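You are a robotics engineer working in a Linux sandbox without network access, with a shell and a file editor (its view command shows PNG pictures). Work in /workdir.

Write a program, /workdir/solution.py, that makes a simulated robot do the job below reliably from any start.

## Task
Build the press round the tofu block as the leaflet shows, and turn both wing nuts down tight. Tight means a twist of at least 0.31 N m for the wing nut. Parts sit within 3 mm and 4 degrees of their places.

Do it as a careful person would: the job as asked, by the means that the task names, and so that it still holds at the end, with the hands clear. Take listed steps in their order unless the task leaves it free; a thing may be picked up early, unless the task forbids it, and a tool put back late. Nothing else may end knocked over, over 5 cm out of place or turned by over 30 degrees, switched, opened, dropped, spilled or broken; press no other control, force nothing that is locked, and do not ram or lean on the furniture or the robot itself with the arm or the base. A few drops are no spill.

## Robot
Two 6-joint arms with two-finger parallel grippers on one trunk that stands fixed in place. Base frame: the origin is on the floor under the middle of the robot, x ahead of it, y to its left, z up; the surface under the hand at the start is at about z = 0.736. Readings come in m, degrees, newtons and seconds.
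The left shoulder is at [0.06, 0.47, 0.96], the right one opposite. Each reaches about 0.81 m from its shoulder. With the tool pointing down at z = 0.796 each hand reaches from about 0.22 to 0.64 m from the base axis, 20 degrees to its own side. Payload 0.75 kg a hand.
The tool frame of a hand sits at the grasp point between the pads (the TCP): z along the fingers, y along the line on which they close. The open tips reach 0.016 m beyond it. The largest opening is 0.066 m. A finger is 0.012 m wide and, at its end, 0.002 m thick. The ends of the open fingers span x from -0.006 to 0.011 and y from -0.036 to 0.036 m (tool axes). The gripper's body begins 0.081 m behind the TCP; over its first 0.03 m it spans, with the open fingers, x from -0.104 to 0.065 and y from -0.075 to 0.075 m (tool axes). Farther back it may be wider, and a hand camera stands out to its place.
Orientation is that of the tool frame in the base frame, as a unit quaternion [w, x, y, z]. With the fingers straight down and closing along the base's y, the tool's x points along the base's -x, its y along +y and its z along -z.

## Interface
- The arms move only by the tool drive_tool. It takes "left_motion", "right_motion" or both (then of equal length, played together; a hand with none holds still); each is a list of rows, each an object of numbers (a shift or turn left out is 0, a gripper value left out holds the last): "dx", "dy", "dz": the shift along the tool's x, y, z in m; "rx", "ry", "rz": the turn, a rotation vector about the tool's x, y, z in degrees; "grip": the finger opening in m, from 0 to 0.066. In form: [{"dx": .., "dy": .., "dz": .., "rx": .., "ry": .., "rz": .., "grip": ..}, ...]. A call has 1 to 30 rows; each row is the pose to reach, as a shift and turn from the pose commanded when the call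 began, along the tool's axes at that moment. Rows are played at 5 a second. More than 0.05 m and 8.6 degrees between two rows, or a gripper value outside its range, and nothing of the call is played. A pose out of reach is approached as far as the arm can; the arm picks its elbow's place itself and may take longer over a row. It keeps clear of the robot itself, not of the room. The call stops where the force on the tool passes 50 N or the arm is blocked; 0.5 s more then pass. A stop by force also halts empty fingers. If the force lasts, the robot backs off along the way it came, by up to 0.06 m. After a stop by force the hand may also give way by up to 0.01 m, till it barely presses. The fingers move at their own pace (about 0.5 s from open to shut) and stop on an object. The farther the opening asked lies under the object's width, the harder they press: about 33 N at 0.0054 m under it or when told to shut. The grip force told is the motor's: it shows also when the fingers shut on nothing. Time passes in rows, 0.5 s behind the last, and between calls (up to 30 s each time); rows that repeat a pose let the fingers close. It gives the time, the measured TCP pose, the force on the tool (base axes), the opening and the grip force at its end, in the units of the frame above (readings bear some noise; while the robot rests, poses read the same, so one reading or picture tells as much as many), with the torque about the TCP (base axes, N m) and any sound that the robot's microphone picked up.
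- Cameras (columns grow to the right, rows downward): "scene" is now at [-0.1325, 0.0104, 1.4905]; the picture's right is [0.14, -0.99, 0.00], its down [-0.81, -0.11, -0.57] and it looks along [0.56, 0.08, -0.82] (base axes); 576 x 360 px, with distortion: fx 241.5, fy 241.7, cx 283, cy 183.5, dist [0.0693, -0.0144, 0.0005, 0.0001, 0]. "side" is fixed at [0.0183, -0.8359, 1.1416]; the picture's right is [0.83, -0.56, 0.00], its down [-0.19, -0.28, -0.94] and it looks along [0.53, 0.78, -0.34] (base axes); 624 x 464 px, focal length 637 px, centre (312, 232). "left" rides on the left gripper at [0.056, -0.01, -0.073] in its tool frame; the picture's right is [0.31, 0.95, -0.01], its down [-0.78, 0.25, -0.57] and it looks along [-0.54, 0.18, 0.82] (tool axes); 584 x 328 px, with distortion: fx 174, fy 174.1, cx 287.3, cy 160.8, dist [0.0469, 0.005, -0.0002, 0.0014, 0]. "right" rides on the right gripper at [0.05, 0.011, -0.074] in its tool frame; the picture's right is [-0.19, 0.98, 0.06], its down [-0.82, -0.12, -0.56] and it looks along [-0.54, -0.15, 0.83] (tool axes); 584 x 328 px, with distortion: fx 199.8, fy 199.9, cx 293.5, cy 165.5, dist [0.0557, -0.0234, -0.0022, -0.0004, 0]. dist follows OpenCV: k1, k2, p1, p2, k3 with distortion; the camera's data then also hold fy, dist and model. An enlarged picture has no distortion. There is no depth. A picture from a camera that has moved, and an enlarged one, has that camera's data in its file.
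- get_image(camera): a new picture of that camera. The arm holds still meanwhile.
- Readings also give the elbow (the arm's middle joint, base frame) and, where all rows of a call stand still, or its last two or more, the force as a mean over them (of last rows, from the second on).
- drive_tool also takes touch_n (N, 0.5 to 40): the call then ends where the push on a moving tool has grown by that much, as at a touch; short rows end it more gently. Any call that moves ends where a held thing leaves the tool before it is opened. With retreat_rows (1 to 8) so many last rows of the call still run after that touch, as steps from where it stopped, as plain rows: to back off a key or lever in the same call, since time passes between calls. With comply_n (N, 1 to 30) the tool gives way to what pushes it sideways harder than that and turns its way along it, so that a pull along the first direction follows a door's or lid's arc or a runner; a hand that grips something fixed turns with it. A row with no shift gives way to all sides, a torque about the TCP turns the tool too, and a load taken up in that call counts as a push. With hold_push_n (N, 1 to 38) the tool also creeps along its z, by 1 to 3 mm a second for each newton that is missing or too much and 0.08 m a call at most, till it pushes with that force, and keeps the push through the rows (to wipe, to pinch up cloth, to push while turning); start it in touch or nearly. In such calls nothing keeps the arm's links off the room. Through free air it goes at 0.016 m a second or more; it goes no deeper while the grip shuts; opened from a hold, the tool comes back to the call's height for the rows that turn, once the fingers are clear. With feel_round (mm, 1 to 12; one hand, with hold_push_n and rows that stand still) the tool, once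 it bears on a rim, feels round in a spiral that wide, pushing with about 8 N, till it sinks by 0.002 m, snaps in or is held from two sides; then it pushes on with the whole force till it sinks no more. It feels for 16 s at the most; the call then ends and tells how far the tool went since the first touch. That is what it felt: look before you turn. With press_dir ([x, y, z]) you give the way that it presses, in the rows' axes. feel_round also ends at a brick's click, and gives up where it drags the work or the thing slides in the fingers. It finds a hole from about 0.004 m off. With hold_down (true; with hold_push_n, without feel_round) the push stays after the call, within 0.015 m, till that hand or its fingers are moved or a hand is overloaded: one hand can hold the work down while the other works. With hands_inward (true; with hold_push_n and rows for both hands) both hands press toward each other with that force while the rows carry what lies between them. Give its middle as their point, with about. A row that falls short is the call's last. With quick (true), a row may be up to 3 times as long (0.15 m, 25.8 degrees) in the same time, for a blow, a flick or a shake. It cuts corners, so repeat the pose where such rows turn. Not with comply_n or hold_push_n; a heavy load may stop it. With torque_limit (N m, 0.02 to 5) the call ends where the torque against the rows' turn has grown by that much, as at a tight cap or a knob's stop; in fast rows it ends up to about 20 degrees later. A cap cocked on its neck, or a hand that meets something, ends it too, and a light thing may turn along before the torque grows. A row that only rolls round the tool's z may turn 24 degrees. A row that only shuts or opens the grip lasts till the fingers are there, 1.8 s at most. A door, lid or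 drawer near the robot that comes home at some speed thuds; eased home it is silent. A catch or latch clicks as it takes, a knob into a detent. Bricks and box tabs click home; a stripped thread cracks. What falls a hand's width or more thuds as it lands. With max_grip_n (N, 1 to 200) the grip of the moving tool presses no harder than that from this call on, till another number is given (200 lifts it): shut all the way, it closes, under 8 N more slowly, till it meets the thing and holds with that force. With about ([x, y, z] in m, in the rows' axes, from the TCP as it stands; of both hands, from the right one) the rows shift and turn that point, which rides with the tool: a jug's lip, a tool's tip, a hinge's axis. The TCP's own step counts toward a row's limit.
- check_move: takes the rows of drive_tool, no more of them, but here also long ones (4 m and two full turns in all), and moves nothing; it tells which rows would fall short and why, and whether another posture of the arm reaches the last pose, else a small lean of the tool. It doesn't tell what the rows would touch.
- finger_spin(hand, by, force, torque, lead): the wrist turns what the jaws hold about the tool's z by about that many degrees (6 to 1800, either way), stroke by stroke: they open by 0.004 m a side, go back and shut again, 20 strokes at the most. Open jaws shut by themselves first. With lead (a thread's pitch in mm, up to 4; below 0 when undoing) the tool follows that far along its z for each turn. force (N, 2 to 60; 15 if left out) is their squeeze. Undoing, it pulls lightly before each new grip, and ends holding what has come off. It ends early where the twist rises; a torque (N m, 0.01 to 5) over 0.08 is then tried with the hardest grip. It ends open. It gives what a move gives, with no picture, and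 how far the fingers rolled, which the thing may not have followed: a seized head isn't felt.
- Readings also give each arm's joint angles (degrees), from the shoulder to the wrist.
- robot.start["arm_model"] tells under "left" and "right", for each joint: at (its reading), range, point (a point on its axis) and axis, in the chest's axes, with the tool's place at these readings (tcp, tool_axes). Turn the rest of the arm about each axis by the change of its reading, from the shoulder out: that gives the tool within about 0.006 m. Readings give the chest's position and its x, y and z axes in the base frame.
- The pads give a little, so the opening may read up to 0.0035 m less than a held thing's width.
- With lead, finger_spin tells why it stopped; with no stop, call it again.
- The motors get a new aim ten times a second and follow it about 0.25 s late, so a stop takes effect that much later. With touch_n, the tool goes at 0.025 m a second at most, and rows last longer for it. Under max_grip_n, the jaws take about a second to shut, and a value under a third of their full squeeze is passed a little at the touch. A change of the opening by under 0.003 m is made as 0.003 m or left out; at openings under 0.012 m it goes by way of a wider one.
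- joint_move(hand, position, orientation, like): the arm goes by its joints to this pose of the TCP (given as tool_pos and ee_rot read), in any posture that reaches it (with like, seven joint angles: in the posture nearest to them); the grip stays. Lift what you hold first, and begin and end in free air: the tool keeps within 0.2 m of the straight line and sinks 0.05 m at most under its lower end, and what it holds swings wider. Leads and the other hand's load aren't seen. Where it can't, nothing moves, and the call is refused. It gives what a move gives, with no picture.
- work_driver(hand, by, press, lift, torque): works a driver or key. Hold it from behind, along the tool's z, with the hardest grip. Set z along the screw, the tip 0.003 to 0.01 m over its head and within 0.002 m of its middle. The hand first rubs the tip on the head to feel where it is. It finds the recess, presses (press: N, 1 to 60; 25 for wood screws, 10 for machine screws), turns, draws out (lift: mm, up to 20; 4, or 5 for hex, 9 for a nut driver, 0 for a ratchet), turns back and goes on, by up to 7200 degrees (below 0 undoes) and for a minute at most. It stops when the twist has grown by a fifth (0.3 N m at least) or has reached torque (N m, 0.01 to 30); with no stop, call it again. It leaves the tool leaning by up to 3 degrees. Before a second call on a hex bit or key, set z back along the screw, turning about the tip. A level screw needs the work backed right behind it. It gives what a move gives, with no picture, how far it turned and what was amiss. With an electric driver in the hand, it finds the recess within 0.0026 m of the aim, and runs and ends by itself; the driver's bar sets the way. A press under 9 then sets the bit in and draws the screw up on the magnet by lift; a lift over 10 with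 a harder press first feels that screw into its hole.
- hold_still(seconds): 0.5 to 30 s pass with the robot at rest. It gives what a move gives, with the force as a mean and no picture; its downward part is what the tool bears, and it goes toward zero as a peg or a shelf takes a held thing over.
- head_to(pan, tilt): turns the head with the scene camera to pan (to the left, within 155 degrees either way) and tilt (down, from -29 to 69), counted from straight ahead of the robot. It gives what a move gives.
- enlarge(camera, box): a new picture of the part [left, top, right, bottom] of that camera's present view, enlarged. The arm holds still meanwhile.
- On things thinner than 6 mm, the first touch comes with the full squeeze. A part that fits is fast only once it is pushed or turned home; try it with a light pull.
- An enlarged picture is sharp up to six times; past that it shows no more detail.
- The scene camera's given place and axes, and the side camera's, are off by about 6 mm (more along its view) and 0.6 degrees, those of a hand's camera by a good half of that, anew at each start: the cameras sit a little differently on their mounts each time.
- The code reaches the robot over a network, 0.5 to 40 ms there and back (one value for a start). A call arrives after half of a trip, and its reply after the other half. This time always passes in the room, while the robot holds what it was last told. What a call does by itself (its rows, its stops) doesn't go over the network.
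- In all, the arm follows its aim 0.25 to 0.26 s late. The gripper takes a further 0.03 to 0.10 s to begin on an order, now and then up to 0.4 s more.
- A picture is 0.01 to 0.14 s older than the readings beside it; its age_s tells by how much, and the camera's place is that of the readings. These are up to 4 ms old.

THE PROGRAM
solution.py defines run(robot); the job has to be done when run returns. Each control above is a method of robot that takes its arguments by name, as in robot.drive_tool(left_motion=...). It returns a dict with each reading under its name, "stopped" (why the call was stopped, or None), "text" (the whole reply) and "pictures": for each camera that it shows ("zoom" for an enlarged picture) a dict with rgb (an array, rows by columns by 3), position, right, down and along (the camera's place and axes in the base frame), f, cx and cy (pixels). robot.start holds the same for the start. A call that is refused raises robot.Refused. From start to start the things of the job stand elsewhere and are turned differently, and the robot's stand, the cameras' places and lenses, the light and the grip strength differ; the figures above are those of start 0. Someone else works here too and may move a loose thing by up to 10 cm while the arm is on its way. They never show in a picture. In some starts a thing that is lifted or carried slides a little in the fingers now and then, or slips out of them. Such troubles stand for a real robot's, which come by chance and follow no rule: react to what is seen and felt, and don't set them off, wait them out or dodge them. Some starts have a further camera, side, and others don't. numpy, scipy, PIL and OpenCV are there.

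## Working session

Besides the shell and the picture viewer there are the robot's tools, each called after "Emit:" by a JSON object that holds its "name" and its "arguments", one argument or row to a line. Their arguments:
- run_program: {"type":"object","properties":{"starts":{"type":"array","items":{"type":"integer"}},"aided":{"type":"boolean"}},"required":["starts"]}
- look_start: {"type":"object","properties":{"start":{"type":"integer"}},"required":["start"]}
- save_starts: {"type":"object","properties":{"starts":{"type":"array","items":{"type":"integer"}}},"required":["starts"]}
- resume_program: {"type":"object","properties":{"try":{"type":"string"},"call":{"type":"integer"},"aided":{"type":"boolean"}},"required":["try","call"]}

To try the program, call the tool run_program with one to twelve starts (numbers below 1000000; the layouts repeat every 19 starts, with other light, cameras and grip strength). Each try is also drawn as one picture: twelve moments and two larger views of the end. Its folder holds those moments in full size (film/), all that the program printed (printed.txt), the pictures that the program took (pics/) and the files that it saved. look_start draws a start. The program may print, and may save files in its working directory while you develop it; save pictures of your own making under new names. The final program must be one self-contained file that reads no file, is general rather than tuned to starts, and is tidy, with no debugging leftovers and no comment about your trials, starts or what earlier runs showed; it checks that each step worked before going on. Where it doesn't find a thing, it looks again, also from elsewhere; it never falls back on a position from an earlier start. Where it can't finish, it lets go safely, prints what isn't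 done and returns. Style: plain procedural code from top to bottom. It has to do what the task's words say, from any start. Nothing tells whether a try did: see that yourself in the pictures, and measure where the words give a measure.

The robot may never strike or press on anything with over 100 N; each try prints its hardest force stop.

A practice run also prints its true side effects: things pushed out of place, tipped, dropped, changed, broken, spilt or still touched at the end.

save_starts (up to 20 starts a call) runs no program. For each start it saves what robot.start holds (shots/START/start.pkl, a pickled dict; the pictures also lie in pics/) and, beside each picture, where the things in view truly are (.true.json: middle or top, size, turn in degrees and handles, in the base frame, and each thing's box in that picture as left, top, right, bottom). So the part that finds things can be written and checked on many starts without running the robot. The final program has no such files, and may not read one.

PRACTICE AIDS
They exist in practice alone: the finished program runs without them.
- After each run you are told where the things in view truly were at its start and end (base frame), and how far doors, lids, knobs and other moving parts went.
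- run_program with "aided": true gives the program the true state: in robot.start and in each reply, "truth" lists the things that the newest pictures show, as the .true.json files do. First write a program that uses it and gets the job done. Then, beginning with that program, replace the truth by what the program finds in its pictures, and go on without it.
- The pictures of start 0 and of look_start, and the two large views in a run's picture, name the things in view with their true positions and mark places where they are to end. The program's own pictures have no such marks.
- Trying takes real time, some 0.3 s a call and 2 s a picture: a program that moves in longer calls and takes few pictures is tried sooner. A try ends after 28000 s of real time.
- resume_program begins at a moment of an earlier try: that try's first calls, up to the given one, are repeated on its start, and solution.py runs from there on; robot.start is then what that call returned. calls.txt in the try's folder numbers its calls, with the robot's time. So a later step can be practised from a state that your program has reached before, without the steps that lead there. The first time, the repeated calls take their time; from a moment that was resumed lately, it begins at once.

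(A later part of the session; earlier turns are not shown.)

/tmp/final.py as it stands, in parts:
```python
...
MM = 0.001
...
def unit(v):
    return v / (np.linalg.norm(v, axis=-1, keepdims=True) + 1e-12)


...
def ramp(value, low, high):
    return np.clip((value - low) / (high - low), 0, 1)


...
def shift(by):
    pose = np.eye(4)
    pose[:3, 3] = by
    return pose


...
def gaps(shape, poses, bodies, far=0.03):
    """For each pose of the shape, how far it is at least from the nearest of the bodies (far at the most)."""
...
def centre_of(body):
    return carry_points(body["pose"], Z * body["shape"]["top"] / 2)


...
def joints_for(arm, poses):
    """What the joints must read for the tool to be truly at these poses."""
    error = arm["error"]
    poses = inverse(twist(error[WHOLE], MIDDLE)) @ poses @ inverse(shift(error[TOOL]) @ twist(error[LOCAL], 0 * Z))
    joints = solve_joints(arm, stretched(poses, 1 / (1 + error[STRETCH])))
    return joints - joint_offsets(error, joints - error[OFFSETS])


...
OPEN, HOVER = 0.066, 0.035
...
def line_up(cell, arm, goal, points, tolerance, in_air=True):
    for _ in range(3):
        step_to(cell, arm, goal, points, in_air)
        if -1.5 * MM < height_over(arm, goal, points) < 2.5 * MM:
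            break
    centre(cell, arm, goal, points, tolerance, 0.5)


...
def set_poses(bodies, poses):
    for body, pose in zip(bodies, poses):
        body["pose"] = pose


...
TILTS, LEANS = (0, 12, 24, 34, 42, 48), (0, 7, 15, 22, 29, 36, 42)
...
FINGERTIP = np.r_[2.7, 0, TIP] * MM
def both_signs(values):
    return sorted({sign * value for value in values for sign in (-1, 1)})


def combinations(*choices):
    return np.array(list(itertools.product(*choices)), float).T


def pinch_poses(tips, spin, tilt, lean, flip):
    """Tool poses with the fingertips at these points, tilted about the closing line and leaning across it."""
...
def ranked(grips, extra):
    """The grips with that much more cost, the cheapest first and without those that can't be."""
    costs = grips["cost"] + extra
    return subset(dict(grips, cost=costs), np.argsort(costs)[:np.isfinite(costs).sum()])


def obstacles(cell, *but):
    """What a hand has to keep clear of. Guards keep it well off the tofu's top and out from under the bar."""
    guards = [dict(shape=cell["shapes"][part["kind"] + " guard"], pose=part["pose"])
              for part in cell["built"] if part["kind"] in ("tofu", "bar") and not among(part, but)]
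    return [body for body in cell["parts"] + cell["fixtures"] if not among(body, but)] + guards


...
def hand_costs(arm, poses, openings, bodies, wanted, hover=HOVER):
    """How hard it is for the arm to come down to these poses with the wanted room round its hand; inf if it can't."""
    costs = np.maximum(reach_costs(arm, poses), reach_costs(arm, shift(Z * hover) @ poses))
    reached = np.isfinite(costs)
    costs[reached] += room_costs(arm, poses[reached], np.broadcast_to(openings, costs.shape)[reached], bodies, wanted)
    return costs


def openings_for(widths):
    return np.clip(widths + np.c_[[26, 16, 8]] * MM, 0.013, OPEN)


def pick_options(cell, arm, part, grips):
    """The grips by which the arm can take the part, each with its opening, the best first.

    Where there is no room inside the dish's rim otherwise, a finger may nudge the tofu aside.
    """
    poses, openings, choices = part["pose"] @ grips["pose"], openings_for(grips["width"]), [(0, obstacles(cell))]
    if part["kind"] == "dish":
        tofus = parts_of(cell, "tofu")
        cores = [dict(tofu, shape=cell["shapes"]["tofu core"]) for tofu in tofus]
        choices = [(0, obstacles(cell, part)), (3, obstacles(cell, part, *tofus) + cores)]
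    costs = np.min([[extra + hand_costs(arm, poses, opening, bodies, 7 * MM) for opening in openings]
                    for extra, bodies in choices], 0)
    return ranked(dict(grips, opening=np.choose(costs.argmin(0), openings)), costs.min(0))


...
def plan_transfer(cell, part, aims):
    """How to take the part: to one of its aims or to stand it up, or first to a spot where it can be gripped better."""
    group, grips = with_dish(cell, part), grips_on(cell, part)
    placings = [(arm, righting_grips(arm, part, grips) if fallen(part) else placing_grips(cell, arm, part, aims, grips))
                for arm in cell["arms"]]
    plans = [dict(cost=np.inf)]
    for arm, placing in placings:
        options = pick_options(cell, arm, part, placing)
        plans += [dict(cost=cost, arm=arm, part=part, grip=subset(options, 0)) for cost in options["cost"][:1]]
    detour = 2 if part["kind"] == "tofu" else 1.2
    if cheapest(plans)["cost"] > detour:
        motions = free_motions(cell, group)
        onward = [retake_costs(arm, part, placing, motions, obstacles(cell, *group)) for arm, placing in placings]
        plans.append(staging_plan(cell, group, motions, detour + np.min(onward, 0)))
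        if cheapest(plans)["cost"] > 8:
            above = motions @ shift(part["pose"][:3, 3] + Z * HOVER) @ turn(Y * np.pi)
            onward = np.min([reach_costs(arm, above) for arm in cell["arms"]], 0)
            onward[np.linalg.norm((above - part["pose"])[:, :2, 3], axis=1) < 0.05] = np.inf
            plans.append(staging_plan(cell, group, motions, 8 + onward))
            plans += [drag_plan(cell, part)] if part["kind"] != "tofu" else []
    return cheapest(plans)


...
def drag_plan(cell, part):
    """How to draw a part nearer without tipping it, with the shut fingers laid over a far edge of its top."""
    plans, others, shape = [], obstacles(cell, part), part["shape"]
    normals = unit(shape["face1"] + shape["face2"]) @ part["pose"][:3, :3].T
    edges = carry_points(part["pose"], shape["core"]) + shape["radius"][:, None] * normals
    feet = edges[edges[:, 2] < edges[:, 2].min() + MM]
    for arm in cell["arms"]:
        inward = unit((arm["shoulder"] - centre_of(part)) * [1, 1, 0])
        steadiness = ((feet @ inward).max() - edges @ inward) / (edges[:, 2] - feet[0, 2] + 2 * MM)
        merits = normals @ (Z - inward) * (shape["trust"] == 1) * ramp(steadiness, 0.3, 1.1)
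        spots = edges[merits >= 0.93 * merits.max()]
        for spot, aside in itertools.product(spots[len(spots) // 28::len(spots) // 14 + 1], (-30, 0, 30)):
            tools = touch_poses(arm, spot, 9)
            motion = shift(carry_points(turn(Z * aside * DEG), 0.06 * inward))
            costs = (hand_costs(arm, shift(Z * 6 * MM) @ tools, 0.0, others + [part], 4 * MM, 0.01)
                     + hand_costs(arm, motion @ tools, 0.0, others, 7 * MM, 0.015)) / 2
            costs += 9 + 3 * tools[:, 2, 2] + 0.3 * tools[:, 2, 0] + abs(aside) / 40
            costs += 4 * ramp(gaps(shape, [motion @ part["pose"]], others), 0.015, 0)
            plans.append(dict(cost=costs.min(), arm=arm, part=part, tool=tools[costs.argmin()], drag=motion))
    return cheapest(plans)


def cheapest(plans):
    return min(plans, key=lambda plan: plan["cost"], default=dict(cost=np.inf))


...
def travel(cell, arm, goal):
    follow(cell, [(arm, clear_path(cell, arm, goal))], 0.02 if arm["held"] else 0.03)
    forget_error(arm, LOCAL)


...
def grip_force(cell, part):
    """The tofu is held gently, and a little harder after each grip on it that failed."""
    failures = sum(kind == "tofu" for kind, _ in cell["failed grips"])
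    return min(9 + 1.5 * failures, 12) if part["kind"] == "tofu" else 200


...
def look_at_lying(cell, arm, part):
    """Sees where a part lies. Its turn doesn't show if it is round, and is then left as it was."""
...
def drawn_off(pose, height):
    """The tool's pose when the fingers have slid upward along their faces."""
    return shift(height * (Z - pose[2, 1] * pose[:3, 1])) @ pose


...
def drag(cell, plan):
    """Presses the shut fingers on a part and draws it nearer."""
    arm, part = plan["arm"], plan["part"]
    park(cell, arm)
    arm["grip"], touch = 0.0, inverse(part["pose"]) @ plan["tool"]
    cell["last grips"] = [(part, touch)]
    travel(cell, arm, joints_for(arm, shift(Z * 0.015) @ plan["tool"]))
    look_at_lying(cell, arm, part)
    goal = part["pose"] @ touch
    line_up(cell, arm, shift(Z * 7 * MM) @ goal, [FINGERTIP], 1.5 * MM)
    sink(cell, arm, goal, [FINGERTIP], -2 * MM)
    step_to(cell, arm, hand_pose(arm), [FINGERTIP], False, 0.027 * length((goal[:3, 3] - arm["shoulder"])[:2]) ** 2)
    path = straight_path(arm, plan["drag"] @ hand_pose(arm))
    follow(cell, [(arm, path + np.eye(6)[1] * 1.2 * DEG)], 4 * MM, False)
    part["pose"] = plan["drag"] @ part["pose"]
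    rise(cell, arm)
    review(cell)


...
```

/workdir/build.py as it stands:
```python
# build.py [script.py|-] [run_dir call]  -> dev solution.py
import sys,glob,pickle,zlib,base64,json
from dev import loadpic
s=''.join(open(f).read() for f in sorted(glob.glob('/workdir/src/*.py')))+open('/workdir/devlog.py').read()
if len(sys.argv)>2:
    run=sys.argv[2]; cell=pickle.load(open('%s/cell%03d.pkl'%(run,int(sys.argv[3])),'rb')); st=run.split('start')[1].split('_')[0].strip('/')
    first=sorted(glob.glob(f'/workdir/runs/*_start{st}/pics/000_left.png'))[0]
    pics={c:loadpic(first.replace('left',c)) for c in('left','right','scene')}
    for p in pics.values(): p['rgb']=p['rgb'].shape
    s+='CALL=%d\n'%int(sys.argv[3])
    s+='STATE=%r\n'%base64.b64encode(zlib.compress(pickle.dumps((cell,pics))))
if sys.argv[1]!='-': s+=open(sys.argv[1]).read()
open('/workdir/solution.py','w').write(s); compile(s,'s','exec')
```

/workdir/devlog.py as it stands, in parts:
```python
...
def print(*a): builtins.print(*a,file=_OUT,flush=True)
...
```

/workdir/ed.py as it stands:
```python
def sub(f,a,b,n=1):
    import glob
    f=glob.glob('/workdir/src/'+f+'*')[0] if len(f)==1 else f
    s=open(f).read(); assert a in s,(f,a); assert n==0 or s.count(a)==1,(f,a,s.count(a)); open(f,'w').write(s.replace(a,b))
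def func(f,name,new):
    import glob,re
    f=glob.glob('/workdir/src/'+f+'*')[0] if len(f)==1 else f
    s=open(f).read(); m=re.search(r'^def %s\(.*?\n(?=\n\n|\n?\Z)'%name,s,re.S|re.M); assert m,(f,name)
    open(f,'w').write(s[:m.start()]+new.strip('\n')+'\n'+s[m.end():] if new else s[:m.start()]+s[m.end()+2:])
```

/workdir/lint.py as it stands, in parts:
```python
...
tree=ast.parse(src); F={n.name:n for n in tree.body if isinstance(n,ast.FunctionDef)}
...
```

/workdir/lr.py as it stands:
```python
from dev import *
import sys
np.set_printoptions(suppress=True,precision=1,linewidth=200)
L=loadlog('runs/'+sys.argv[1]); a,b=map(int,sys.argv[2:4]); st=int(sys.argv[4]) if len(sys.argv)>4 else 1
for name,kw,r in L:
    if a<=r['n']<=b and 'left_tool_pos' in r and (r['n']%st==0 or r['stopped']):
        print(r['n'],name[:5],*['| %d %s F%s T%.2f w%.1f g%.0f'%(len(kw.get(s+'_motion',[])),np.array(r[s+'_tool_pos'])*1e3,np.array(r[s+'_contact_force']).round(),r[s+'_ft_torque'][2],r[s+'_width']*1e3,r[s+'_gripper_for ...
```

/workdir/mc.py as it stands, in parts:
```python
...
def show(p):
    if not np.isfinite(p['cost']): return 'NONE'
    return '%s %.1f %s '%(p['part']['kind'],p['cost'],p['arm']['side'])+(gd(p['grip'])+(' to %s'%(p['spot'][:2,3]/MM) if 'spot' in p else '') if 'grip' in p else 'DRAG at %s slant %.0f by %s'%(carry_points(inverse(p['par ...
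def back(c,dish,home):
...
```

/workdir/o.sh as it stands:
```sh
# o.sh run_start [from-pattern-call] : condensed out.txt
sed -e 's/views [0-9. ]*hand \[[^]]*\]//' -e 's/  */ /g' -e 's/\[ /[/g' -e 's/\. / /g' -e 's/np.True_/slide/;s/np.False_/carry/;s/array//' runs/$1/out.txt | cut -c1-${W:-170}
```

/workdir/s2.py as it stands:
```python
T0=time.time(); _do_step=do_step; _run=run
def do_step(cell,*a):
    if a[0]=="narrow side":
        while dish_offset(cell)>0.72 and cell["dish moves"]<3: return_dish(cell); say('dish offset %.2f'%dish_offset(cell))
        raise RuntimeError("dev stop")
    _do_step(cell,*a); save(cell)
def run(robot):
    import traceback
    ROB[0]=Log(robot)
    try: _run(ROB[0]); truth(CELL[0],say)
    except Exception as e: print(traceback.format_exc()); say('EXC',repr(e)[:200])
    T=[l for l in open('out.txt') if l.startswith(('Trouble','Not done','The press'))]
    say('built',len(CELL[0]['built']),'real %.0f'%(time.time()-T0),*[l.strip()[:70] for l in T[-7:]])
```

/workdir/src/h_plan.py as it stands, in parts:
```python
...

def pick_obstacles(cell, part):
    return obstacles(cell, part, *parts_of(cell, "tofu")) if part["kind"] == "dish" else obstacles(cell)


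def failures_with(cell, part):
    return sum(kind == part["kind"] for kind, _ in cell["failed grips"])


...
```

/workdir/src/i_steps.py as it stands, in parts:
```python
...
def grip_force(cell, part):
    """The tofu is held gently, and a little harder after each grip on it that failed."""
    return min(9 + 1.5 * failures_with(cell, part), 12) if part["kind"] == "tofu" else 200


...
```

```bash
cd /workdir && tail -8 runs/053_start29/out.txt | cut -c1-160; grep -n "approach" src/*.py | cut -c1-150; cat lint.py
```

```text
                                      ~~~~~~~~^^^^^^^^^^^^^^^^^^^
  File "solution.py", line 2237, in approach
    entry = STEPS[kind][1]
            ~~~~~^^^^^^
TypeError: unhashable type: 'dict'

EXC TypeError("unhashable type: 'dict'")
built 0 real 245
src/i_steps.py:51:def approach(part, grip, height):
src/i_steps.py:62:        line_up(cell, arm, approach(part, grip, min(grip["depth"] + 8 * MM, HOVER - 3 * MM)), tips, 1.5 * MM)
src/i_steps.py:63:        step_to(cell, arm, approach(part, grip, 5 * MM), tips)
src/i_steps.py:82:    travel(cell, arm, joints_for(arm, approach(part, grip, HOVER)))
src/k_build.py:48:    return [dict(place=place, turn=yaw, pose=place_pose(cell, place) @ yaw, hover=approach(cell, kind, place)[0, 2])
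src/k_build.py:56:def approach(cell, kind, place):
src/k_build.py:167:    stops = approach(cell, part["kind"], aim["place"])
# undefined global names / unused functions in a file
import sys,ast,builtins,symtable,re
src=open(sys.argv[1]).read(); top=symtable.symtable(src,'s','exec'); G={s.get_name() for s in top.get_symbols() if s.is_assigned() or s.is_imported() or s.is_namespace()}
def walk(t):
    for s in t.get_symbols():
        if s.is_global() and s.is_referenced() and s.get_name() not in G and not hasattr(builtins,s.get_name()): print('UNDEFINED',s.get_name(),'in',t.get_name())
    for c in t.get_children(): walk(c)
walk(top)
for g in sorted(G):
    if len(re.findall(r'\b%s\b'%g,src))<2 and g!='run': print('UNUSED',g)
tree=ast.parse(src); F={n.name:n for n in tree.body if isinstance(n,ast.FunctionDef)}
for n in ast.walk(tree):
    if isinstance(n,ast.Call) and isinstance(n.func,ast.Name) and n.func.id in F and not any(isinstance(a,ast.Starred) for a in n.args):
        a=F[n.func.id].args; k=len(n.args)+len(n.keywords)*(a.kwarg is None)
        if k<len(a.args)-len(a.defaults) or (k>len(a.args) and not a.vararg): print('ARGS',n.func.id,'line',n.lineno)
for f in F.values():
    st={n.id for n in ast.walk(f) if isinstance(n,ast.Name) and isinstance(n.ctx,ast.Store)}|{a.arg for a in f.args.args}; ld={n.id for n in ast.walk(f) if isinstance(n,ast.Name) and isinstance(n.ctx,ast.Load)}
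    if st-ld-{'_'}: print('unused local',f.name,st-ld-{'_'})
    if st&set(F): print('shadows',f.name,st&set(F))
```

```bash
cd /workdir && export PYTHONPATH=$PYTHONPATH:/workdir && sed -i 's/\bapproach(/way_down(/' src/i_steps.py && cat >> lint.py <<'E'
N=[n.name for n in tree.body if isinstance(n,ast.FunctionDef)]
for n in set(N):
    if N.count(n)>1: print('DUPLICATE',n)
E
python final.py /tmp/f.py; python lint.py /tmp/f.py; awk 'length>120' /tmp/f.py; python build.py s2.py
```

```text
(no output)
```

Emit:
{"name": "run_program", "arguments": {
  "starts": [67,105,124,143],
  "aided": true
}}

```text
start 67: the program ran to its end; ended at 338 s after 175 calls; force stops 0; side effects: none; picture: runs/054_start67/film.png
truly, at the start (base frame, m): press base middle [0.472, -0.052, 0.817], turned -98.0 degrees; tofu block middle [0.671, -0.08, 0.768], turned 94.0 degrees; narrow side board middle [0.422, 0.201, 0.753], turned -109.0 degrees; narrow side board middle [0.48, 0.222, 0.753], turned -90.0 degrees; wide end board middle [0.471, -0.232, 0.764], turned 9.0 degrees; wide end board middle [0.466, -0.267, 0.764], turned 2.0 degrees; wide side board middle [0.557, 0.189, 0.764], turned -62.0 degrees; wide side board middle [0.635, 0.194, 0.764], turned -90.0 degrees; narrow end board middle [0.562, -0.327, 0.753], turned -8.0 degrees; narrow end board middle [0.435, -0.393, 0.753], turned 15.0 degrees; pressing plate middle [0.684, -0.242, 0.761], turned -84.0 degrees; cross bar middle [0.696, 0.25, 0.752], turned -82.0 degrees; press collar middle [0.578, 0.349, 0.748], turned -81.0 degrees; press collar middle [0.549, 0.432, 0.748], turned -125.0 degrees; wing nut middle [0.577, -0.407, 0.753], turned -70.0 degrees; wing nut middle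 [0.677, -0.363, 0.753], turned -103.0 degrees
truly, at the end (base frame, m): press base middle [0.349, -0.03, 0.817], turned -89.0 degrees; tofu block middle [0.35, -0.029, 0.792], turned 91.0 degrees; narrow side board middle [0.422, 0.201, 0.753], turned -109.0 degrees; narrow side board middle [0.48, 0.222, 0.753], turned -90.0 degrees; wide end board middle [0.471, -0.232, 0.764], turned 9.0 degrees; wide end board middle [0.466, -0.267, 0.764], turned 2.0 degrees; wide side board middle [0.557, 0.189, 0.764], turned -62.0 degrees; wide side board middle [0.635, 0.194, 0.764], turned -90.0 degrees; narrow end board middle [0.562, -0.327, 0.753], turned -8.0 degrees; narrow end board middle [0.435, -0.393, 0.753], turned 15.0 degrees; pressing plate middle [0.684, -0.243, 0.761], turned -83.0 degrees; cross bar middle [0.696, 0.25, 0.752], turned -82.0 degrees; press collar middle [0.578, 0.349, 0.748], turned -81.0 degrees; press collar middle [0.549, 0.432, 0.748], turned -125.0 degrees; wing nut middle [0.577, -0.407, 0.753], turned -70.0 degrees; wing nut middle [0.677, -0.363, 0.753], turned -103.0 degrees
dish offset 0.17
EXC RuntimeError('dev stop')
built 1 real 402 Trouble: the fingers missed the dish.

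start 105: the program ran to its end; ended at 493 s after 268 calls; force stops 0; side effects: none; picture: runs/054_start105/film.png
truly, at the start (base frame, m): press base middle [0.472, -0.052, 0.817], turned -98.0 degrees; tofu block middle [0.671, -0.08, 0.768], turned 94.0 degrees; narrow side board middle [0.422, 0.201, 0.753], turned -109.0 degrees; narrow side board middle [0.48, 0.222, 0.753], turned -90.0 degrees; wide end board middle [0.471, -0.232, 0.764], turned 9.0 degrees; wide end board middle [0.466, -0.267, 0.764], turned 2.0 degrees; wide side board middle [0.557, 0.189, 0.764], turned -62.0 degrees; wide side board middle [0.635, 0.194, 0.764], turned -90.0 degrees; narrow end board middle [0.562, -0.327, 0.753], turned -8.0 degrees; narrow end board middle [0.435, -0.393, 0.753], turned 15.0 degrees; pressing plate middle [0.684, -0.242, 0.761], turned -84.0 degrees; cross bar middle [0.696, 0.25, 0.752], turned -82.0 degrees; press collar middle [0.578, 0.349, 0.748], turned -81.0 degrees; press collar middle [0.549, 0.432, 0.748], turned -125.0 degrees; wing nut middle [0.577, -0.407, 0.753], turned -70.0 degrees; wing nut middle [0.677, -0.363, 0.753], turned -103.0 degrees
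truly, at the end (base frame, m): press base middle [0.355, -0.032, 0.817], turned -89.0 degrees; tofu block middle [0.355, -0.033, 0.792], turned 90.0 degrees; narrow side board middle [0.422, 0.201, 0.753], turned -109.0 degrees; narrow side board middle [0.48, 0.222, 0.753], turned -90.0 degrees; wide end board middle [0.471, -0.232, 0.764], turned 9.0 degrees; wide end board middle [0.466, -0.267, 0.764], turned 2.0 degrees; wide side board middle [0.557, 0.189, 0.764], turned -62.0 degrees; wide side board middle [0.635, 0.194, 0.764], turned -90.0 degrees; narrow end board middle [0.562, -0.327, 0.753], turned -8.0 degrees; narrow end board middle [0.435, -0.393, 0.753], turned 15.0 degrees; pressing plate middle [0.683, -0.245, 0.761], turned -81.0 degrees; cross bar middle [0.696, 0.25, 0.752], turned -82.0 degrees; press collar middle [0.578, 0.349, 0.748], turned -81.0 degrees; press collar middle [0.549, 0.432, 0.748], turned -125.0 degrees; wing nut middle [0.577, -0.407, 0.753], turned -70.0 degrees; wing nut middle [0.677, -0.363, 0.753], turned -103.0 degrees
dish offset 0.31
EXC RuntimeError('dev stop')
built 1 real 503 Trouble: the fingers missed the dish. Trouble: the fingers missed the dish. Trouble: the fingers missed the dish. Trouble: the fingers missed the dish.

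start 124: the program ran to its end; ended at 362 s after 188 calls; force stops 0; side effects: none; picture: runs/054_start124/film.png
truly, at the start (base frame, m): press base middle [0.472, -0.052, 0.817], turned -98.0 degrees; tofu block middle [0.671, -0.08, 0.768], turned 94.0 degrees; narrow side board middle [0.422, 0.201, 0.753], turned -109.0 degrees; narrow side board middle [0.48, 0.222, 0.753], turned -90.0 degrees; wide end board middle [0.471, -0.232, 0.764], turned 9.0 degrees; wide end board middle [0.466, -0.267, 0.764], turned 2.0 degrees; wide side board middle [0.557, 0.189, 0.764], turned -62.0 degrees; wide side board middle [0.635, 0.194, 0.764], turned -90.0 degrees; narrow end board middle [0.562, -0.327, 0.753], turned -8.0 degrees; narrow end board middle [0.435, -0.393, 0.753], turned 15.0 degrees; pressing plate middle [0.684, -0.242, 0.761], turned -84.0 degrees; cross bar middle [0.696, 0.25, 0.752], turned -82.0 degrees; press collar middle [0.578, 0.349, 0.748], turned -81.0 degrees; press collar middle [0.549, 0.432, 0.748], turned -125.0 degrees; wing nut middle [0.577, -0.407, 0.753], turned -70.0 degrees; wing nut middle [0.677, -0.363, 0.753], turned -103.0 degrees
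truly, at the end (base frame, m): press base middle [0.355, -0.037, 0.817], turned -91.0 degrees; tofu block middle [0.707, -0.069, 0.768], turned 104.0 degrees; narrow side board middle [0.422, 0.201, 0.753], turned -109.0 degrees; narrow side board middle [0.48, 0.222, 0.753], turned -90.0 degrees; wide end board middle [0.471, -0.232, 0.764], turned 9.0 degrees; wide end board middle [0.466, -0.267, 0.764], turned 2.0 degrees; wide side board middle [0.557, 0.189, 0.764], turned -62.0 degrees; wide side board middle [0.635, 0.194, 0.764], turned -90.0 degrees; narrow end board middle [0.562, -0.327, 0.753], turned -8.0 degrees; narrow end board middle [0.435, -0.393, 0.753], turned 15.0 degrees; pressing plate middle [0.684, -0.242, 0.761], turned -84.0 degrees; cross bar middle [0.696, 0.25, 0.752], turned -82.0 degrees; press collar middle [0.578, 0.349, 0.748], turned -81.0 degrees; press collar middle [0.549, 0.432, 0.748], turned -125.0 degrees; wing nut middle [0.577, -0.407, 0.753], turned -70.0 degrees; wing nut middle [0.677, -0.363, 0.753], turned -103.0 degrees
   TRUE yaw -91.0
built 0 real 399 Trouble: the fingers missed the dish. Trouble: the fingers missed the dish. Trouble: the fingers missed the dish. Trouble: the fingers missed the dish. Trouble: the fingers missed the dish. Trouble: the fingers missed the dish. Not done: tofu, narrow side, wide end, wide side, narrow end, plate, b

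start 143: the program ran to its end; ended at 379 s after 198 calls; force stops 0; side effects: none; picture: runs/054_start143/film.png
truly, at the start (base frame, m): press base middle [0.472, -0.052, 0.817], turned -98.0 degrees; tofu block middle [0.671, -0.08, 0.768], turned 94.0 degrees; narrow side board middle [0.422, 0.201, 0.753], turned -109.0 degrees; narrow side board middle [0.48, 0.222, 0.753], turned -90.0 degrees; wide end board middle [0.471, -0.232, 0.764], turned 9.0 degrees; wide end board middle [0.466, -0.267, 0.764], turned 2.0 degrees; wide side board middle [0.557, 0.189, 0.764], turned -62.0 degrees; wide side board middle [0.635, 0.194, 0.764], turned -90.0 degrees; narrow end board middle [0.562, -0.327, 0.753], turned -8.0 degrees; narrow end board middle [0.435, -0.393, 0.753], turned 15.0 degrees; pressing plate middle [0.684, -0.242, 0.761], turned -84.0 degrees; cross bar middle [0.696, 0.25, 0.752], turned -82.0 degrees; press collar middle [0.578, 0.349, 0.748], turned -81.0 degrees; press collar middle [0.549, 0.432, 0.748], turned -125.0 degrees; wing nut middle [0.577, -0.407, 0.753], turned -70.0 degrees; wing nut middle [0.677, -0.363, 0.753], turned -103.0 degrees
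truly, at the end (base frame, m): press base middle [0.353, -0.036, 0.817], turned -90.0 degrees; tofu block middle [0.352, -0.036, 0.792], turned 90.0 degrees; narrow side board middle [0.422, 0.201, 0.753], turned -109.0 degrees; narrow side board middle [0.48, 0.222, 0.753], turned -90.0 degrees; wide end board middle [0.471, -0.232, 0.764], turned 9.0 degrees; wide end board middle [0.466, -0.267, 0.764], turned 2.0 degrees; wide side board middle [0.557, 0.189, 0.764], turned -62.0 degrees; wide side board middle [0.635, 0.194, 0.764], turned -90.0 degrees; narrow end board middle [0.562, -0.327, 0.753], turned -8.0 degrees; narrow end board middle [0.435, -0.393, 0.753], turned 15.0 degrees; pressing plate middle [0.684, -0.242, 0.761], turned -84.0 degrees; cross bar middle [0.696, 0.25, 0.752], turned -82.0 degrees; press collar middle [0.578, 0.349, 0.748], turned -81.0 degrees; press collar middle [0.549, 0.432, 0.748], turned -125.0 degrees; wing nut middle [0.577, -0.407, 0.753], turned -70.0 degrees; wing nut middle [0.677, -0.363, 0.753], turned -103.0 degrees
dish offset 0.16
EXC RuntimeError('dev stop')
built 1 real 434 Trouble: the fingers missed the dish. Trouble: the fingers missed the dish.
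```

```bash
cd /workdir && for s in 124 105 143 67; do echo == $s; W=125 ./o.sh 054_start$s | sed -n '/PLAN dish/,/PLAN tofu/p' | sed '/PLAN tofu/q' | awk '/look dish/{if(l++)next; printf " | %s %s", $1, $5; for(i=7;i<=NF;i++) printf " %s",$i; next} !/look dish/{l=0} /PLAN dish/{printf "\n%s %s %s %s %s t%s l%s",$3,$6,$7,$8,$14,$10,$12} /pick miss/{printf " | miss %s %s %s op %s",$3,$4,$5,$(NF-2)}' | cut -c1-150; echo; done; export PYTHONPATH=$PYTHONPATH:/workdir; python lr.py 054_start124 62 74 | sed 's/|[^|]*|/|/' | cut -c1-80
```

```text
== 124

11.9 [0 38 8.] o13 t24 l-29 | [61] 0.80/93 [-3.3 -1.5 0 0 0 -1.3] | miss [0 0.2 0.8 op 0.0
8.5 [-57 38 8.] o13 t24 l-15 | [84] 0.68/126 [8.5 2.8 0 0 0 3 ] | miss [0.1 0.1 1.7 op 0.8999999999999999
13.3 [-28 38 8.] o13 t12 l-29 | [107] 0.90/116 [-1 0.9 0 0 0 0.3] | miss [0.3 -0.6 0.3 op 0.0
13.4 [-28 38 8.] o13 t24 l-29 | [129] 0.86/126 [-0.1 0.6 0 0 0 -0.8] | miss [-0.4 0.1 -0.2 op 0.0
21.2 [-57 38 8.] o13 t12 l-36 | [152] 0.77/125 [-2.1 -3.9 0 0 0 -2.9] | miss [-0.4 0.4 -0.9 op 0.8999999999999999
20.8 [-57 38 8.] o13 t12 l-36 | [172] 0.75/117 [-0.5 -2.7 0 0 0 1.1] | miss [-0.2 -0.1 1.6 op 0.0

== 105

12.0 [-27 36 7.] o13 t12 l-29 | [61] 0.81/91 [-3.1 -0 0 0 0 1.7] | miss [-0.2 0.5 1 op 0.0
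12.6 [-27 36 7.] o13 t12 l-29 | [82] 0.63/102 [-1.6 0.5 0 0 0 1.1] | miss [-0.7 -0.3 1.7 op 0.0
13.6 [-27 36 7.] o13 t24 l-29 | [109] 0.83/99 [-0.2 2 0 0 0 1.3] | miss [0.2 0.2 0.2 op 0.0
10.5 [-54 36 7.] o13 t24 l-22 | [134] 0.63/120 [1.9 1.7 0 0 0 3.1] | miss [-0.6 -0.2 -1.2 op 0.6
14.8 [-54 36 7.] o13 t12 l-29 | [162] 0.77/111 [-0.4 0.7 0 0 0 0.2] | miss [-0.8 0.1 2.4 op 4.5

== 143

12.0 [-28 37 7.] o13 t12 l-29 | [61] 0.83/106 [0.8 0.7 0 0 0 0.1] | miss [-0.2 -0.4 1.1 op 0.0
10.2 [-28 37 7.] o13 t24 l-22 | [83] 0.81/132 [5.6 1.3 0 0 0 -0.2] | miss [-0.6 0.2 -0.9 op 0.0
3.4 [-70 24 6.] o29 t-0 l-34 | [109] 0.88/139 [3.9 1.7 0 0 0 -0.2] | miss [-0.8 -0.7 -0.9 op 2.0999999999999996

== 67

12.0 [-28 37 7.] o13 t12 l-29 | [61] 0.83/110 [1.5 -1.6 0 0 0 1 ] | miss [-0.2 0.1 1.2 op 0.0
12.0 [-55 37 7.] o13 t24 l-22 | [85] 0.69/113 [0.1 -0.9 0 0 0 1.9] | miss [-0.8 -0.2 1.9 op 4.1000000000000005

62 drive | 11 [618.8 -75.1 777. ] F[-5. -4.  2.] T0.01 w12.9 g0 
63 drive | 7 [624.3 -75.7 766.4] F[-8. -4.  1.] T-0.01 w12.9 g0 
64 drive | 5 [627.  -75.4 765.7] F[1. 0. 0.] T0.02 w12.9 g0 
65 drive | 6 [624.8 -77.  760.8] F[-8. -6.  2.] T0.00 w12.9 g0 
66 drive | 5 [625.3 -76.8 760.7] F[-8. -5.  4.] T-0.04 w12.9 g0 
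67 drive | 5 [626.3 -76.1 760.4] F[-5. -3.  4.] T-0.04 w12.9 g1 
68 drive | 6 [627.5 -75.4 760.4] F[1. 1. 3.] T-0.01 w12.9 g0 
69 drive | 3 [626.6 -76.3 760.5] F[-6. -6.  3.] T0.02 w13.2 g1 
70 drive | 4 [627.2 -77.5 760.1] F[-4. -4.  2.] T0.01 w0.0 g26 
71 drive | 1 [627.1 -77.5 760. ] F[-3. -1.  0.] T-0.05 w0.0 g26 
72 drive | 4 [627.2 -75.6 760.9] F[4. 3. 1.] T-0.02 w12.9 g0 
73 drive | 11 [611.3 -75.2 783.9] F[ 8.  6. -3.] T0.02 w12.9 g0 
74 drive | 30 [ 260.2 -619.4 1019.3] F[ 3. -2.  2.] T-0.01 w12.9 g0 
```

```bash
cd /workdir && export PYTHONPATH=$PYTHONPATH:/workdir && cat > /tmp/e.py <<'E'
from ed import *
func('h','pick_obstacles','''def pick_obstacles(cell, part):
    return obstacles(cell, part) if part["kind"] == "dish" else obstacles(cell)
''')
func('h','pick_options','''def pick_options(cell, arm, part, grips):
    """The grips by which the arm can take the part, each with its opening, the best first."""
    poses, openings = part["pose"] @ grips["pose"], openings_for(grips["width"])
    costs = np.array([hand_costs(arm, poses, opening, pick_obstacles(cell, part), 7 * MM) for opening in openings])
    return ranked(dict(grips, opening=np.choose(costs.argmin(0), openings)), costs.min(0))
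''')
sub('h','''        if cheapest(plans)["cost"] > 8:
''','''        plans += [tow_plan(cell, group)] if len(group) > 1 else []
        if cheapest(plans)["cost"] > 8:
''')
sub('h','''plans.append(dict(cost=costs.min(), arm=arm, part=part, tool=tools[costs.argmin()], drag=motion))
    return cheapest(plans)
''','''plans.append(dict(cost=costs.min(), arm=arm, part=part, group=[part], tool=tools[costs.argmin()],
                              drag=motion))
    return cheapest(plans)


def tow_plan(cell, group):
    """How to draw the dish nearer with the shut fingers set just inside its rim, where there is no room to pinch it.

    They lean so far that their tips come first, and may nudge the tofu aside.
    """
    plans, others, dish = [], obstacles(cell, *group), group[-1]
    *tips, tilt, lean, flip = combinations(range(-56, 57, 14), (-33, 33), [7], both_signs(TILTS), LEANS[4:], (0, 180))
    tools = dish["pose"] @ pinch_poses(np.transpose(tips) * dish["shape"]["size"], 0 * tilt, tilt,
                                       lean * np.sign(tips[1]), flip)
    ways = unit((tools @ shift(FINGERTIP) - dish["pose"])[:, :3, 3] * [1, 1, 0])
    motions = np.array([shift(0.07 * way) for way in ways])
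    for arm in cell["arms"]:
        costs = np.mean([hand_costs(arm, poses, 0.0, others, 7 * MM) for poses in (tools, motions @ tools)], 0)
        costs += 7 + (lean + abs(tilt)) / 40 - 3 * ways @ unit((arm["shoulder"] - centre_of(dish)) * [1, 1, 0])
        costs += 4 * ramp(gaps(dish["shape"], motions @ dish["pose"], others), 0.015, 0)
        best = costs.argmin()
        plans.append(dict(cost=costs[best], arm=arm, part=dish, group=group, tool=tools[best], drag=motions[best]))
    return cheapest(plans)
''')
func('h','failures_with','')
sub('i','''    return min(9 + 1.5 * failures_with(cell, part), 12) if''','''    failures = sum(kind == "tofu" for kind, _ in cell["failed grips"])
    return min(9 + 1.5 * failures, 12) if''')
func('i','way_down','''def way_down(part, goal, height):
    """The tool's pose on its way down to the part. At the dish it comes from aside, clear of the tofu's top."""
    return drawn_off(goal, height) if part["kind"] == "dish" else shift(Z * height) @ goal
''')
sub('i','way_down(part, grip, min(','way_down(part, goal, min(')
sub('i','way_down(part, grip, 5 * MM)','way_down(part, goal, 5 * MM)')
sub('i','way_down(part, grip, HOVER)','way_down(part, part["pose"] @ grip["pose"], HOVER)')
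sub('i','''    travel(cell, arm, joints_for(arm, shift(Z * 0.015) @ plan["tool"]))
    look_at_lying(cell, arm, part)
    goal = part["pose"] @ touch
    line_up(cell, arm, shift(Z * 7 * MM) @ goal, [FINGERTIP], 1.5 * MM)
''','''    travel(cell, arm, joints_for(arm, way_down(part, plan["tool"], HOVER if part["kind"] == "dish" else 0.015)))
    look_at_lying(cell, arm, part)
    part.setdefault("home", part["pose"])
    goal = part["pose"] @ touch
    line_up(cell, arm, way_down(part, goal, 7 * MM), [FINGERTIP], 1.5 * MM)
''')
sub('i','''    part["pose"] = plan["drag"] @ part["pose"]
''','''    set_poses(plan["group"], plan["drag"] @ [member["pose"] for member in plan["group"]])
''')
E
python /tmp/e.py && python final.py /tmp/f.py; python lint.py /tmp/f.py; awk 'length>120' /tmp/f.py; python build.py s2.py && sed -i "s/slant %.0f by %s'%(/slant %.0f z %s by %s'%(/; s/np.arccos(-p\['tool'\]\[2,2\])\/DEG,/np.arccos(-p['tool'][2,2])\/DEG,p['tool'][:3,2]*100,/" mc.py && timeout 550 python mc.py 1 12 | cut -c1-130
```

```text
[683. -88.] yaw 94 in dish [-8.  2.]: dish 5.9 right DRAG at [ 0. 32.  7.] slant 43 z [ 66.  17. -73.] by [-70.  -2.] (3s) | back 
[ 713. -103.] yaw 97 in dish [ -6. -16.]: dish 6.5 right DRAG at [14. 33.  7.] slant 38 z [ 57.  22. -79.] by [-66.  22.] (3s) | b
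[693. -86.] yaw 112 in dish [0. 0.]: dish 5.3 right DRAG at [ 0. 32.  7.] slant 36 z [ 56.  19. -81.] by [-66. -23.] (3s) | back 1
[ 707. -114.] yaw 83 in dish [-14.  -7.]: dish 6.2 right DRAG at [ 0. 33.  7.] slant 37 z [ 52.  30. -80.] by [-70.   7.] (3s) | b
[ 654. -102.] yaw 79 in dish [-5. -5.]: dish 4.8 right DRAG at [-41.  32.   7.] slant 29 z [ 47. -10. -87.] by [-54. -45.] (3s) | 
[662. -55.] yaw 81 in dish [10. -3.]: dish 3.2 right at [-71.  12.   6.] tilt -0 lean -34 to [ 523. -107.] (3s) | back 1.0 right a
[ 646. -100.] yaw 78 in dish [ 1. -1.]: dish 4.8 right DRAG at [-54.  32.   7.] slant 29 z [ 46. -14. -87.] by [-52. -47.] (3s) | 
[658. -69.] yaw 64 in dish [ 3. -7.]: dish 3.2 right at [-71.  24.   6.] tilt -0 lean -34 to [ 548. -100.] (3s) | back 1.0 right a
[667. -36.] yaw 94 in dish [-0. -2.]: dish 5.4 right DRAG at [-41.  32.   7.] slant 31 z [ 47.  21. -86.] by [-40. -57.] (3s) | ba
[693. -75.] yaw 85 in dish [13.  4.]: dish 3.4 right at [-71.  24.   6.] tilt -0 lean -34 to [529. -88.] (3s) | back 1.3 right at 
[658. -88.] yaw 90 in dish [ 1. -1.]: dish 4.8 right DRAG at [-27.  32.   7.] slant 29 z [ 48.  -0. -87.] by [-54. -45.] (3s) | ba
[656. -44.] yaw 78 in dish [ 3. -0.]: dish 3.6 right at [-71.  24.   6.] tilt 8 lean -34 to [ 554. -103.] (3s) | back 1.0 right at
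```

Emit:
{"name": "run_program", "arguments": {
  "starts": [124,105,143,32],
  "aided": true
}}

```text
start 124: the program ran to its end; ended at 966 s after 428 calls; force stops 0; side effects: none; picture: runs/055_start124/film.png
truly, at the start (base frame, m): press base middle [0.472, -0.052, 0.817], turned -98.0 degrees; tofu block middle [0.671, -0.08, 0.768], turned 94.0 degrees; narrow side board middle [0.422, 0.201, 0.753], turned -109.0 degrees; narrow side board middle [0.48, 0.222, 0.753], turned -90.0 degrees; wide end board middle [0.471, -0.232, 0.764], turned 9.0 degrees; wide end board middle [0.466, -0.267, 0.764], turned 2.0 degrees; wide side board middle [0.557, 0.189, 0.764], turned -62.0 degrees; wide side board middle [0.635, 0.194, 0.764], turned -90.0 degrees; narrow end board middle [0.562, -0.327, 0.753], turned -8.0 degrees; narrow end board middle [0.435, -0.393, 0.753], turned 15.0 degrees; pressing plate middle [0.684, -0.242, 0.761], turned -84.0 degrees; cross bar middle [0.696, 0.25, 0.752], turned -82.0 degrees; press collar middle [0.578, 0.349, 0.748], turned -81.0 degrees; press collar middle [0.549, 0.432, 0.748], turned -125.0 degrees; wing nut middle [0.577, -0.407, 0.753], turned -70.0 degrees; wing nut middle [0.677, -0.363, 0.753], turned -103.0 degrees
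truly, at the end (base frame, m): press base middle [0.354, -0.037, 0.817], turned -91.0 degrees; tofu block middle [0.353, -0.038, 0.792], turned 89.0 degrees; narrow side board middle [0.422, 0.201, 0.753], turned -109.0 degrees; narrow side board middle [0.48, 0.222, 0.753], turned -90.0 degrees; wide end board middle [0.471, -0.232, 0.764], turned 9.0 degrees; wide end board middle [0.466, -0.267, 0.764], turned 2.0 degrees; wide side board middle [0.557, 0.189, 0.764], turned -62.0 degrees; wide side board middle [0.635, 0.194, 0.764], turned -90.0 degrees; narrow end board middle [0.562, -0.327, 0.753], turned -8.0 degrees; narrow end board middle [0.435, -0.393, 0.753], turned 15.0 degrees; pressing plate middle [0.684, -0.242, 0.761], turned -84.0 degrees; cross bar middle [0.696, 0.25, 0.752], turned -82.0 degrees; press collar middle [0.578, 0.349, 0.748], turned -81.0 degrees; press collar middle [0.549, 0.432, 0.748], turned -125.0 degrees; wing nut middle [0.577, -0.407, 0.753], turned -70.0 degrees; wing nut middle [0.677, -0.363, 0.753], turned -103.0 degrees
dish offset 0.47
EXC RuntimeError('dev stop')
built 1 real 859 Trouble: the tofu could not be brought within reach.

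start 105: the program ran to its end; ended at 879 s after 389 calls; force stops 0; side effects: none; picture: runs/055_start105/film.png
truly, at the start (base frame, m): press base middle [0.472, -0.052, 0.817], turned -98.0 degrees; tofu block middle [0.671, -0.08, 0.768], turned 94.0 degrees; narrow side board middle [0.422, 0.201, 0.753], turned -109.0 degrees; narrow side board middle [0.48, 0.222, 0.753], turned -90.0 degrees; wide end board middle [0.471, -0.232, 0.764], turned 9.0 degrees; wide end board middle [0.466, -0.267, 0.764], turned 2.0 degrees; wide side board middle [0.557, 0.189, 0.764], turned -62.0 degrees; wide side board middle [0.635, 0.194, 0.764], turned -90.0 degrees; narrow end board middle [0.562, -0.327, 0.753], turned -8.0 degrees; narrow end board middle [0.435, -0.393, 0.753], turned 15.0 degrees; pressing plate middle [0.684, -0.242, 0.761], turned -84.0 degrees; cross bar middle [0.696, 0.25, 0.752], turned -82.0 degrees; press collar middle [0.578, 0.349, 0.748], turned -81.0 degrees; press collar middle [0.549, 0.432, 0.748], turned -125.0 degrees; wing nut middle [0.577, -0.407, 0.753], turned -70.0 degrees; wing nut middle [0.677, -0.363, 0.753], turned -103.0 degrees
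truly, at the end (base frame, m): press base middle [0.354, -0.032, 0.817], turned -90.0 degrees; tofu block middle [0.354, -0.032, 0.792], turned 90.0 degrees; narrow side board middle [0.422, 0.201, 0.753], turned -109.0 degrees; narrow side board middle [0.48, 0.222, 0.753], turned -90.0 degrees; wide end board middle [0.471, -0.232, 0.764], turned 9.0 degrees; wide end board middle [0.466, -0.267, 0.764], turned 2.0 degrees; wide side board middle [0.557, 0.189, 0.764], turned -62.0 degrees; wide side board middle [0.635, 0.194, 0.764], turned -90.0 degrees; narrow end board middle [0.562, -0.327, 0.753], turned -8.0 degrees; narrow end board middle [0.435, -0.393, 0.753], turned 15.0 degrees; pressing plate middle [0.685, -0.264, 0.761], turned -75.0 degrees; cross bar middle [0.696, 0.25, 0.752], turned -82.0 degrees; press collar middle [0.578, 0.349, 0.748], turned -81.0 degrees; press collar middle [0.549, 0.432, 0.748], turned -125.0 degrees; wing nut middle [0.577, -0.407, 0.753], turned -70.0 degrees; wing nut middle [0.677, -0.363, 0.753], turned -103.0 degrees
dish offset 0.35
EXC RuntimeError('dev stop')
built 1 real 776 Trouble: the tofu could not be brought within reach.

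start 143: the program ran to its end; ended at 537 s after 252 calls; force stops 0; side effects: none; picture: runs/055_start143/film.png
truly, at the start (base frame, m): press base middle [0.472, -0.052, 0.817], turned -98.0 degrees; tofu block middle [0.671, -0.08, 0.768], turned 94.0 degrees; narrow side board middle [0.422, 0.201, 0.753], turned -109.0 degrees; narrow side board middle [0.48, 0.222, 0.753], turned -90.0 degrees; wide end board middle [0.471, -0.232, 0.764], turned 9.0 degrees; wide end board middle [0.466, -0.267, 0.764], turned 2.0 degrees; wide side board middle [0.557, 0.189, 0.764], turned -62.0 degrees; wide side board middle [0.635, 0.194, 0.764], turned -90.0 degrees; narrow end board middle [0.562, -0.327, 0.753], turned -8.0 degrees; narrow end board middle [0.435, -0.393, 0.753], turned 15.0 degrees; pressing plate middle [0.684, -0.242, 0.761], turned -84.0 degrees; cross bar middle [0.696, 0.25, 0.752], turned -82.0 degrees; press collar middle [0.578, 0.349, 0.748], turned -81.0 degrees; press collar middle [0.549, 0.432, 0.748], turned -125.0 degrees; wing nut middle [0.577, -0.407, 0.753], turned -70.0 degrees; wing nut middle [0.677, -0.363, 0.753], turned -103.0 degrees
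truly, at the end (base frame, m): press base middle [0.353, -0.038, 0.817], turned -90.0 degrees; tofu block middle [0.353, -0.037, 0.792], turned 90.0 degrees; narrow side board middle [0.422, 0.201, 0.753], turned -109.0 degrees; narrow side board middle [0.48, 0.222, 0.753], turned -90.0 degrees; wide end board middle [0.471, -0.232, 0.764], turned 9.0 degrees; wide end board middle [0.466, -0.267, 0.764], turned 2.0 degrees; wide side board middle [0.557, 0.189, 0.764], turned -62.0 degrees; wide side board middle [0.635, 0.194, 0.764], turned -90.0 degrees; narrow end board middle [0.562, -0.327, 0.753], turned -8.0 degrees; narrow end board middle [0.435, -0.393, 0.753], turned 15.0 degrees; pressing plate middle [0.684, -0.242, 0.761], turned -84.0 degrees; cross bar middle [0.696, 0.25, 0.752], turned -82.0 degrees; press collar middle [0.578, 0.349, 0.748], turned -81.0 degrees; press collar middle [0.549, 0.432, 0.748], turned -125.0 degrees; wing nut middle [0.577, -0.407, 0.753], turned -70.0 degrees; wing nut middle [0.677, -0.363, 0.753], turned -103.0 degrees
dish offset 0.19
EXC RuntimeError('dev stop')
built 1 real 492 Trouble: the dish has been moved. Trouble: the dish is not where it was.

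start 32: the program ran to its end; ended at 374 s after 184 calls; force stops 0; side effects: none; picture: runs/055_start32/film.png
truly, at the start (base frame, m): press base middle [0.489, -0.04, 0.813], turned -99.0 degrees; tofu block middle [0.704, -0.099, 0.771], turned 97.0 degrees; narrow side board middle [0.369, 0.066, 0.757], turned -61.0 degrees; narrow side board middle [0.48, 0.195, 0.757], turned -125.0 degrees; wide end board middle [0.597, -0.202, 0.767], turned 16.0 degrees; wide end board middle [0.425, -0.282, 0.767], turned 0.0 degrees; wide side board middle [0.573, 0.209, 0.767], turned -80.0 degrees; wide side board middle [0.607, 0.206, 0.767], turned -78.0 degrees; narrow end board middle [0.511, -0.334, 0.757], turned -13.0 degrees; narrow end board middle [0.44, -0.232, 0.757], turned 1.0 degrees; pressing plate middle [0.709, -0.248, 0.764], turned -101.0 degrees; cross bar middle [0.672, 0.166, 0.756], turned -96.0 degrees; press collar middle [0.679, 0.321, 0.753], turned -76.0 degrees; press collar middle [0.492, 0.37, 0.753], turned -61.0 degrees; wing nut middle [0.516, -0.444, 0.757], turned -43.0 degrees; wing nut middle [0.636, -0.356, 0.757], turned -78.0 degrees
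truly, at the end (base frame, m): press base middle [0.349, -0.035, 0.813], turned -90.0 degrees; tofu block middle [0.349, -0.035, 0.791], turned 90.0 degrees; narrow side board middle [0.371, 0.178, 0.757], turned -60.0 degrees; narrow side board middle [0.48, 0.195, 0.757], turned -125.0 degrees; wide end board middle [0.597, -0.202, 0.767], turned 16.0 degrees; wide end board middle [0.425, -0.282, 0.767], turned 0.0 degrees; wide side board middle [0.573, 0.209, 0.767], turned -80.0 degrees; wide side board middle [0.607, 0.206, 0.767], turned -78.0 degrees; narrow end board middle [0.511, -0.334, 0.757], turned -13.0 degrees; narrow end board middle [0.44, -0.232, 0.757], turned 1.0 degrees; pressing plate middle [0.709, -0.248, 0.764], turned -101.0 degrees; cross bar middle [0.672, 0.166, 0.756], turned -96.0 degrees; press collar middle [0.679, 0.321, 0.753], turned -76.0 degrees; press collar middle [0.492, 0.37, 0.753], turned -61.0 degrees; wing nut middle [0.516, -0.444, 0.757], turned -43.0 degrees; wing nut middle [0.636, -0.356, 0.757], turned -78.0 degrees
dish offset 0.45
EXC RuntimeError('dev stop')
built 1 real 332
```

```bash
cd /workdir && for s in 124 105 143 32; do echo == $s; W=120 ./o.sh 055_start$s | sed -n '/PLAN dish/,$p' | grep -E "PLAN|pressing|review|DISH|Trouble|near tofu" | head -14; done
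```

```text
== 124
PLAN dish 5.9 right DRAG 
 pressing [-0.6 -0.3 -5.7 0 -1.3 -0.1] [-9.2, -6.3, 9.9]
 review tofu 0.70 [0 0 0.] LOST dish 0.70 [0 0 0.]
 near tofu 0.90/345 [667.9 -77.4 24.9] [-86.2 0.1 -179.4]
PLAN dish 5.9 right DRAG 
 pressing [1.4 2.2 1.8 -0.1 -0.9 -0.5] [-2.8, -2.7, 7.3]
 review tofu 0.70 [0 0 0.] LOST dish 0.70 [0 0 0.]
 near tofu 0.85/355 [670 -75.7 25.6] [93.2 0 0 ]
PLAN dish 6.1 right DRAG 
 pressing [-1.9 -0.9 -5.5 -0.6 -0.7 -0.3] [-6.2, -5.3, 8.6]
 review tofu 0.70 [0 0 0.] LOST dish 0.70 [0 0 0.]
 near tofu 0.91/306 [670.3 -75.7 24.8] [-86.2 0.3 1.1]
PLAN dish 6.1 right DRAG 
 pressing [-1.6 -1.5 -5.4 -0.1 -0.2 -0.1] [-2.3, -0.8, 6.8]
== 105
PLAN dish 5.8 right DRAG 
 pressing [1.9 0.7 1.5 0.6 -1.1 0.2] [-6.8, -5.4, 7.4]
 review tofu 0.70 [0 0 0.] LOST dish 0.70 [0 0 0.]
 near tofu 0.90/336 [669.6 -82.4 25.6] [93 0 0.]
PLAN dish 5.9 right DRAG 
 pressing [-1.7 -3.5 -5.1 -0.3 -0.3 -0 ] [-2.8, -2.0, 3.4]
 review tofu 0.70 [0 0 0.] LOST dish 0.70 [0 0 0.]
 near tofu 0.94/292 [670.2 -82.2 24.6] [93.3 0.1 -1.1]
PLAN dish 6.0 right DRAG 
 pressing [1.8 1.4 1.5 -0.4 -1.5 0.3] [-3.9, -2.6, 8.6]
 review tofu 0.70 [0 0 0.] LOST dish 0.70 [0 0 0.]
 near tofu 0.89/307 [671.4 -81.3 25.6] [92.9 0 0 ]
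PLAN dish 5.6 right DRAG 
 pressing [-0.5 0.4 -4.6 0.2 -1.4 -0.4] [-8.0, -5.9, 7.5]
== 143
PLAN dish 5.8 right DRAG 
 pressing [-1.5 -0.8 -5.1 -0.3 -0.5 -0.5] [-5.2, -2.9, 8.6]
 review tofu 0.70 [0 0 0.] LOST dish 0.70 [0 0 0.]
 near tofu 0.86/378 [667 -74.2 25.6] [93.9 0 0 ]
PLAN dish 5.6 right DRAG 
Trouble: the dish has been moved.
 review dish 0.70 [0 0 0.]
PLAN dish 6.2 right DRAG 
 pressing [-0.8 -1.1 -5.7 -1 0.2 -1 ] [-4.4, -3.8, 7.1]
 review tofu 0.70 [0 0 0.] LOST dish 0.70 [0 0 0.]
 near tofu 0.89/333 [670.1 -75.6 25 ] [-85.4 0.1 -179.7]
PLAN dish 6.0 right DRAG 
Trouble: the dish is not where it was.
 review dish 0.78 [3.3 -0.6 -3 ]
== 32
PLAN dish 6.6 right DRAG 
 pressing [3.3 1 3.6 0.3 -0.9 -0.1] [-2.2, 0.0, 8.6]
 review tofu 0.94 [13.8 -1.6 -0.8] dish 0.98 [10.3 -1.5 -1 ]
PLAN dish 3.0 right at [-71 24 6.] tilt -0 lean -24 w3 o29 (slide, ([-101.4, -36.7, 0 , 0 , 0 , -30 ]))
 review tofu 0.99 [4.4 -0.2 -0.5] dish 1.00 [-0 -2.5 0.4]
PLAN tofu 0.0 right at [0 0 11.] tilt 12 lean 0 w47 o66 
 review dish 0.99 [0.3 2.1 3.1]
DISH 3.031984019232472 at [-70 24 6.] tilt -8 lean -34 w3 o13 [20 -10 0 0 0 0.]
 review dish 0.94 [3.7 2.8 -4.1]
```

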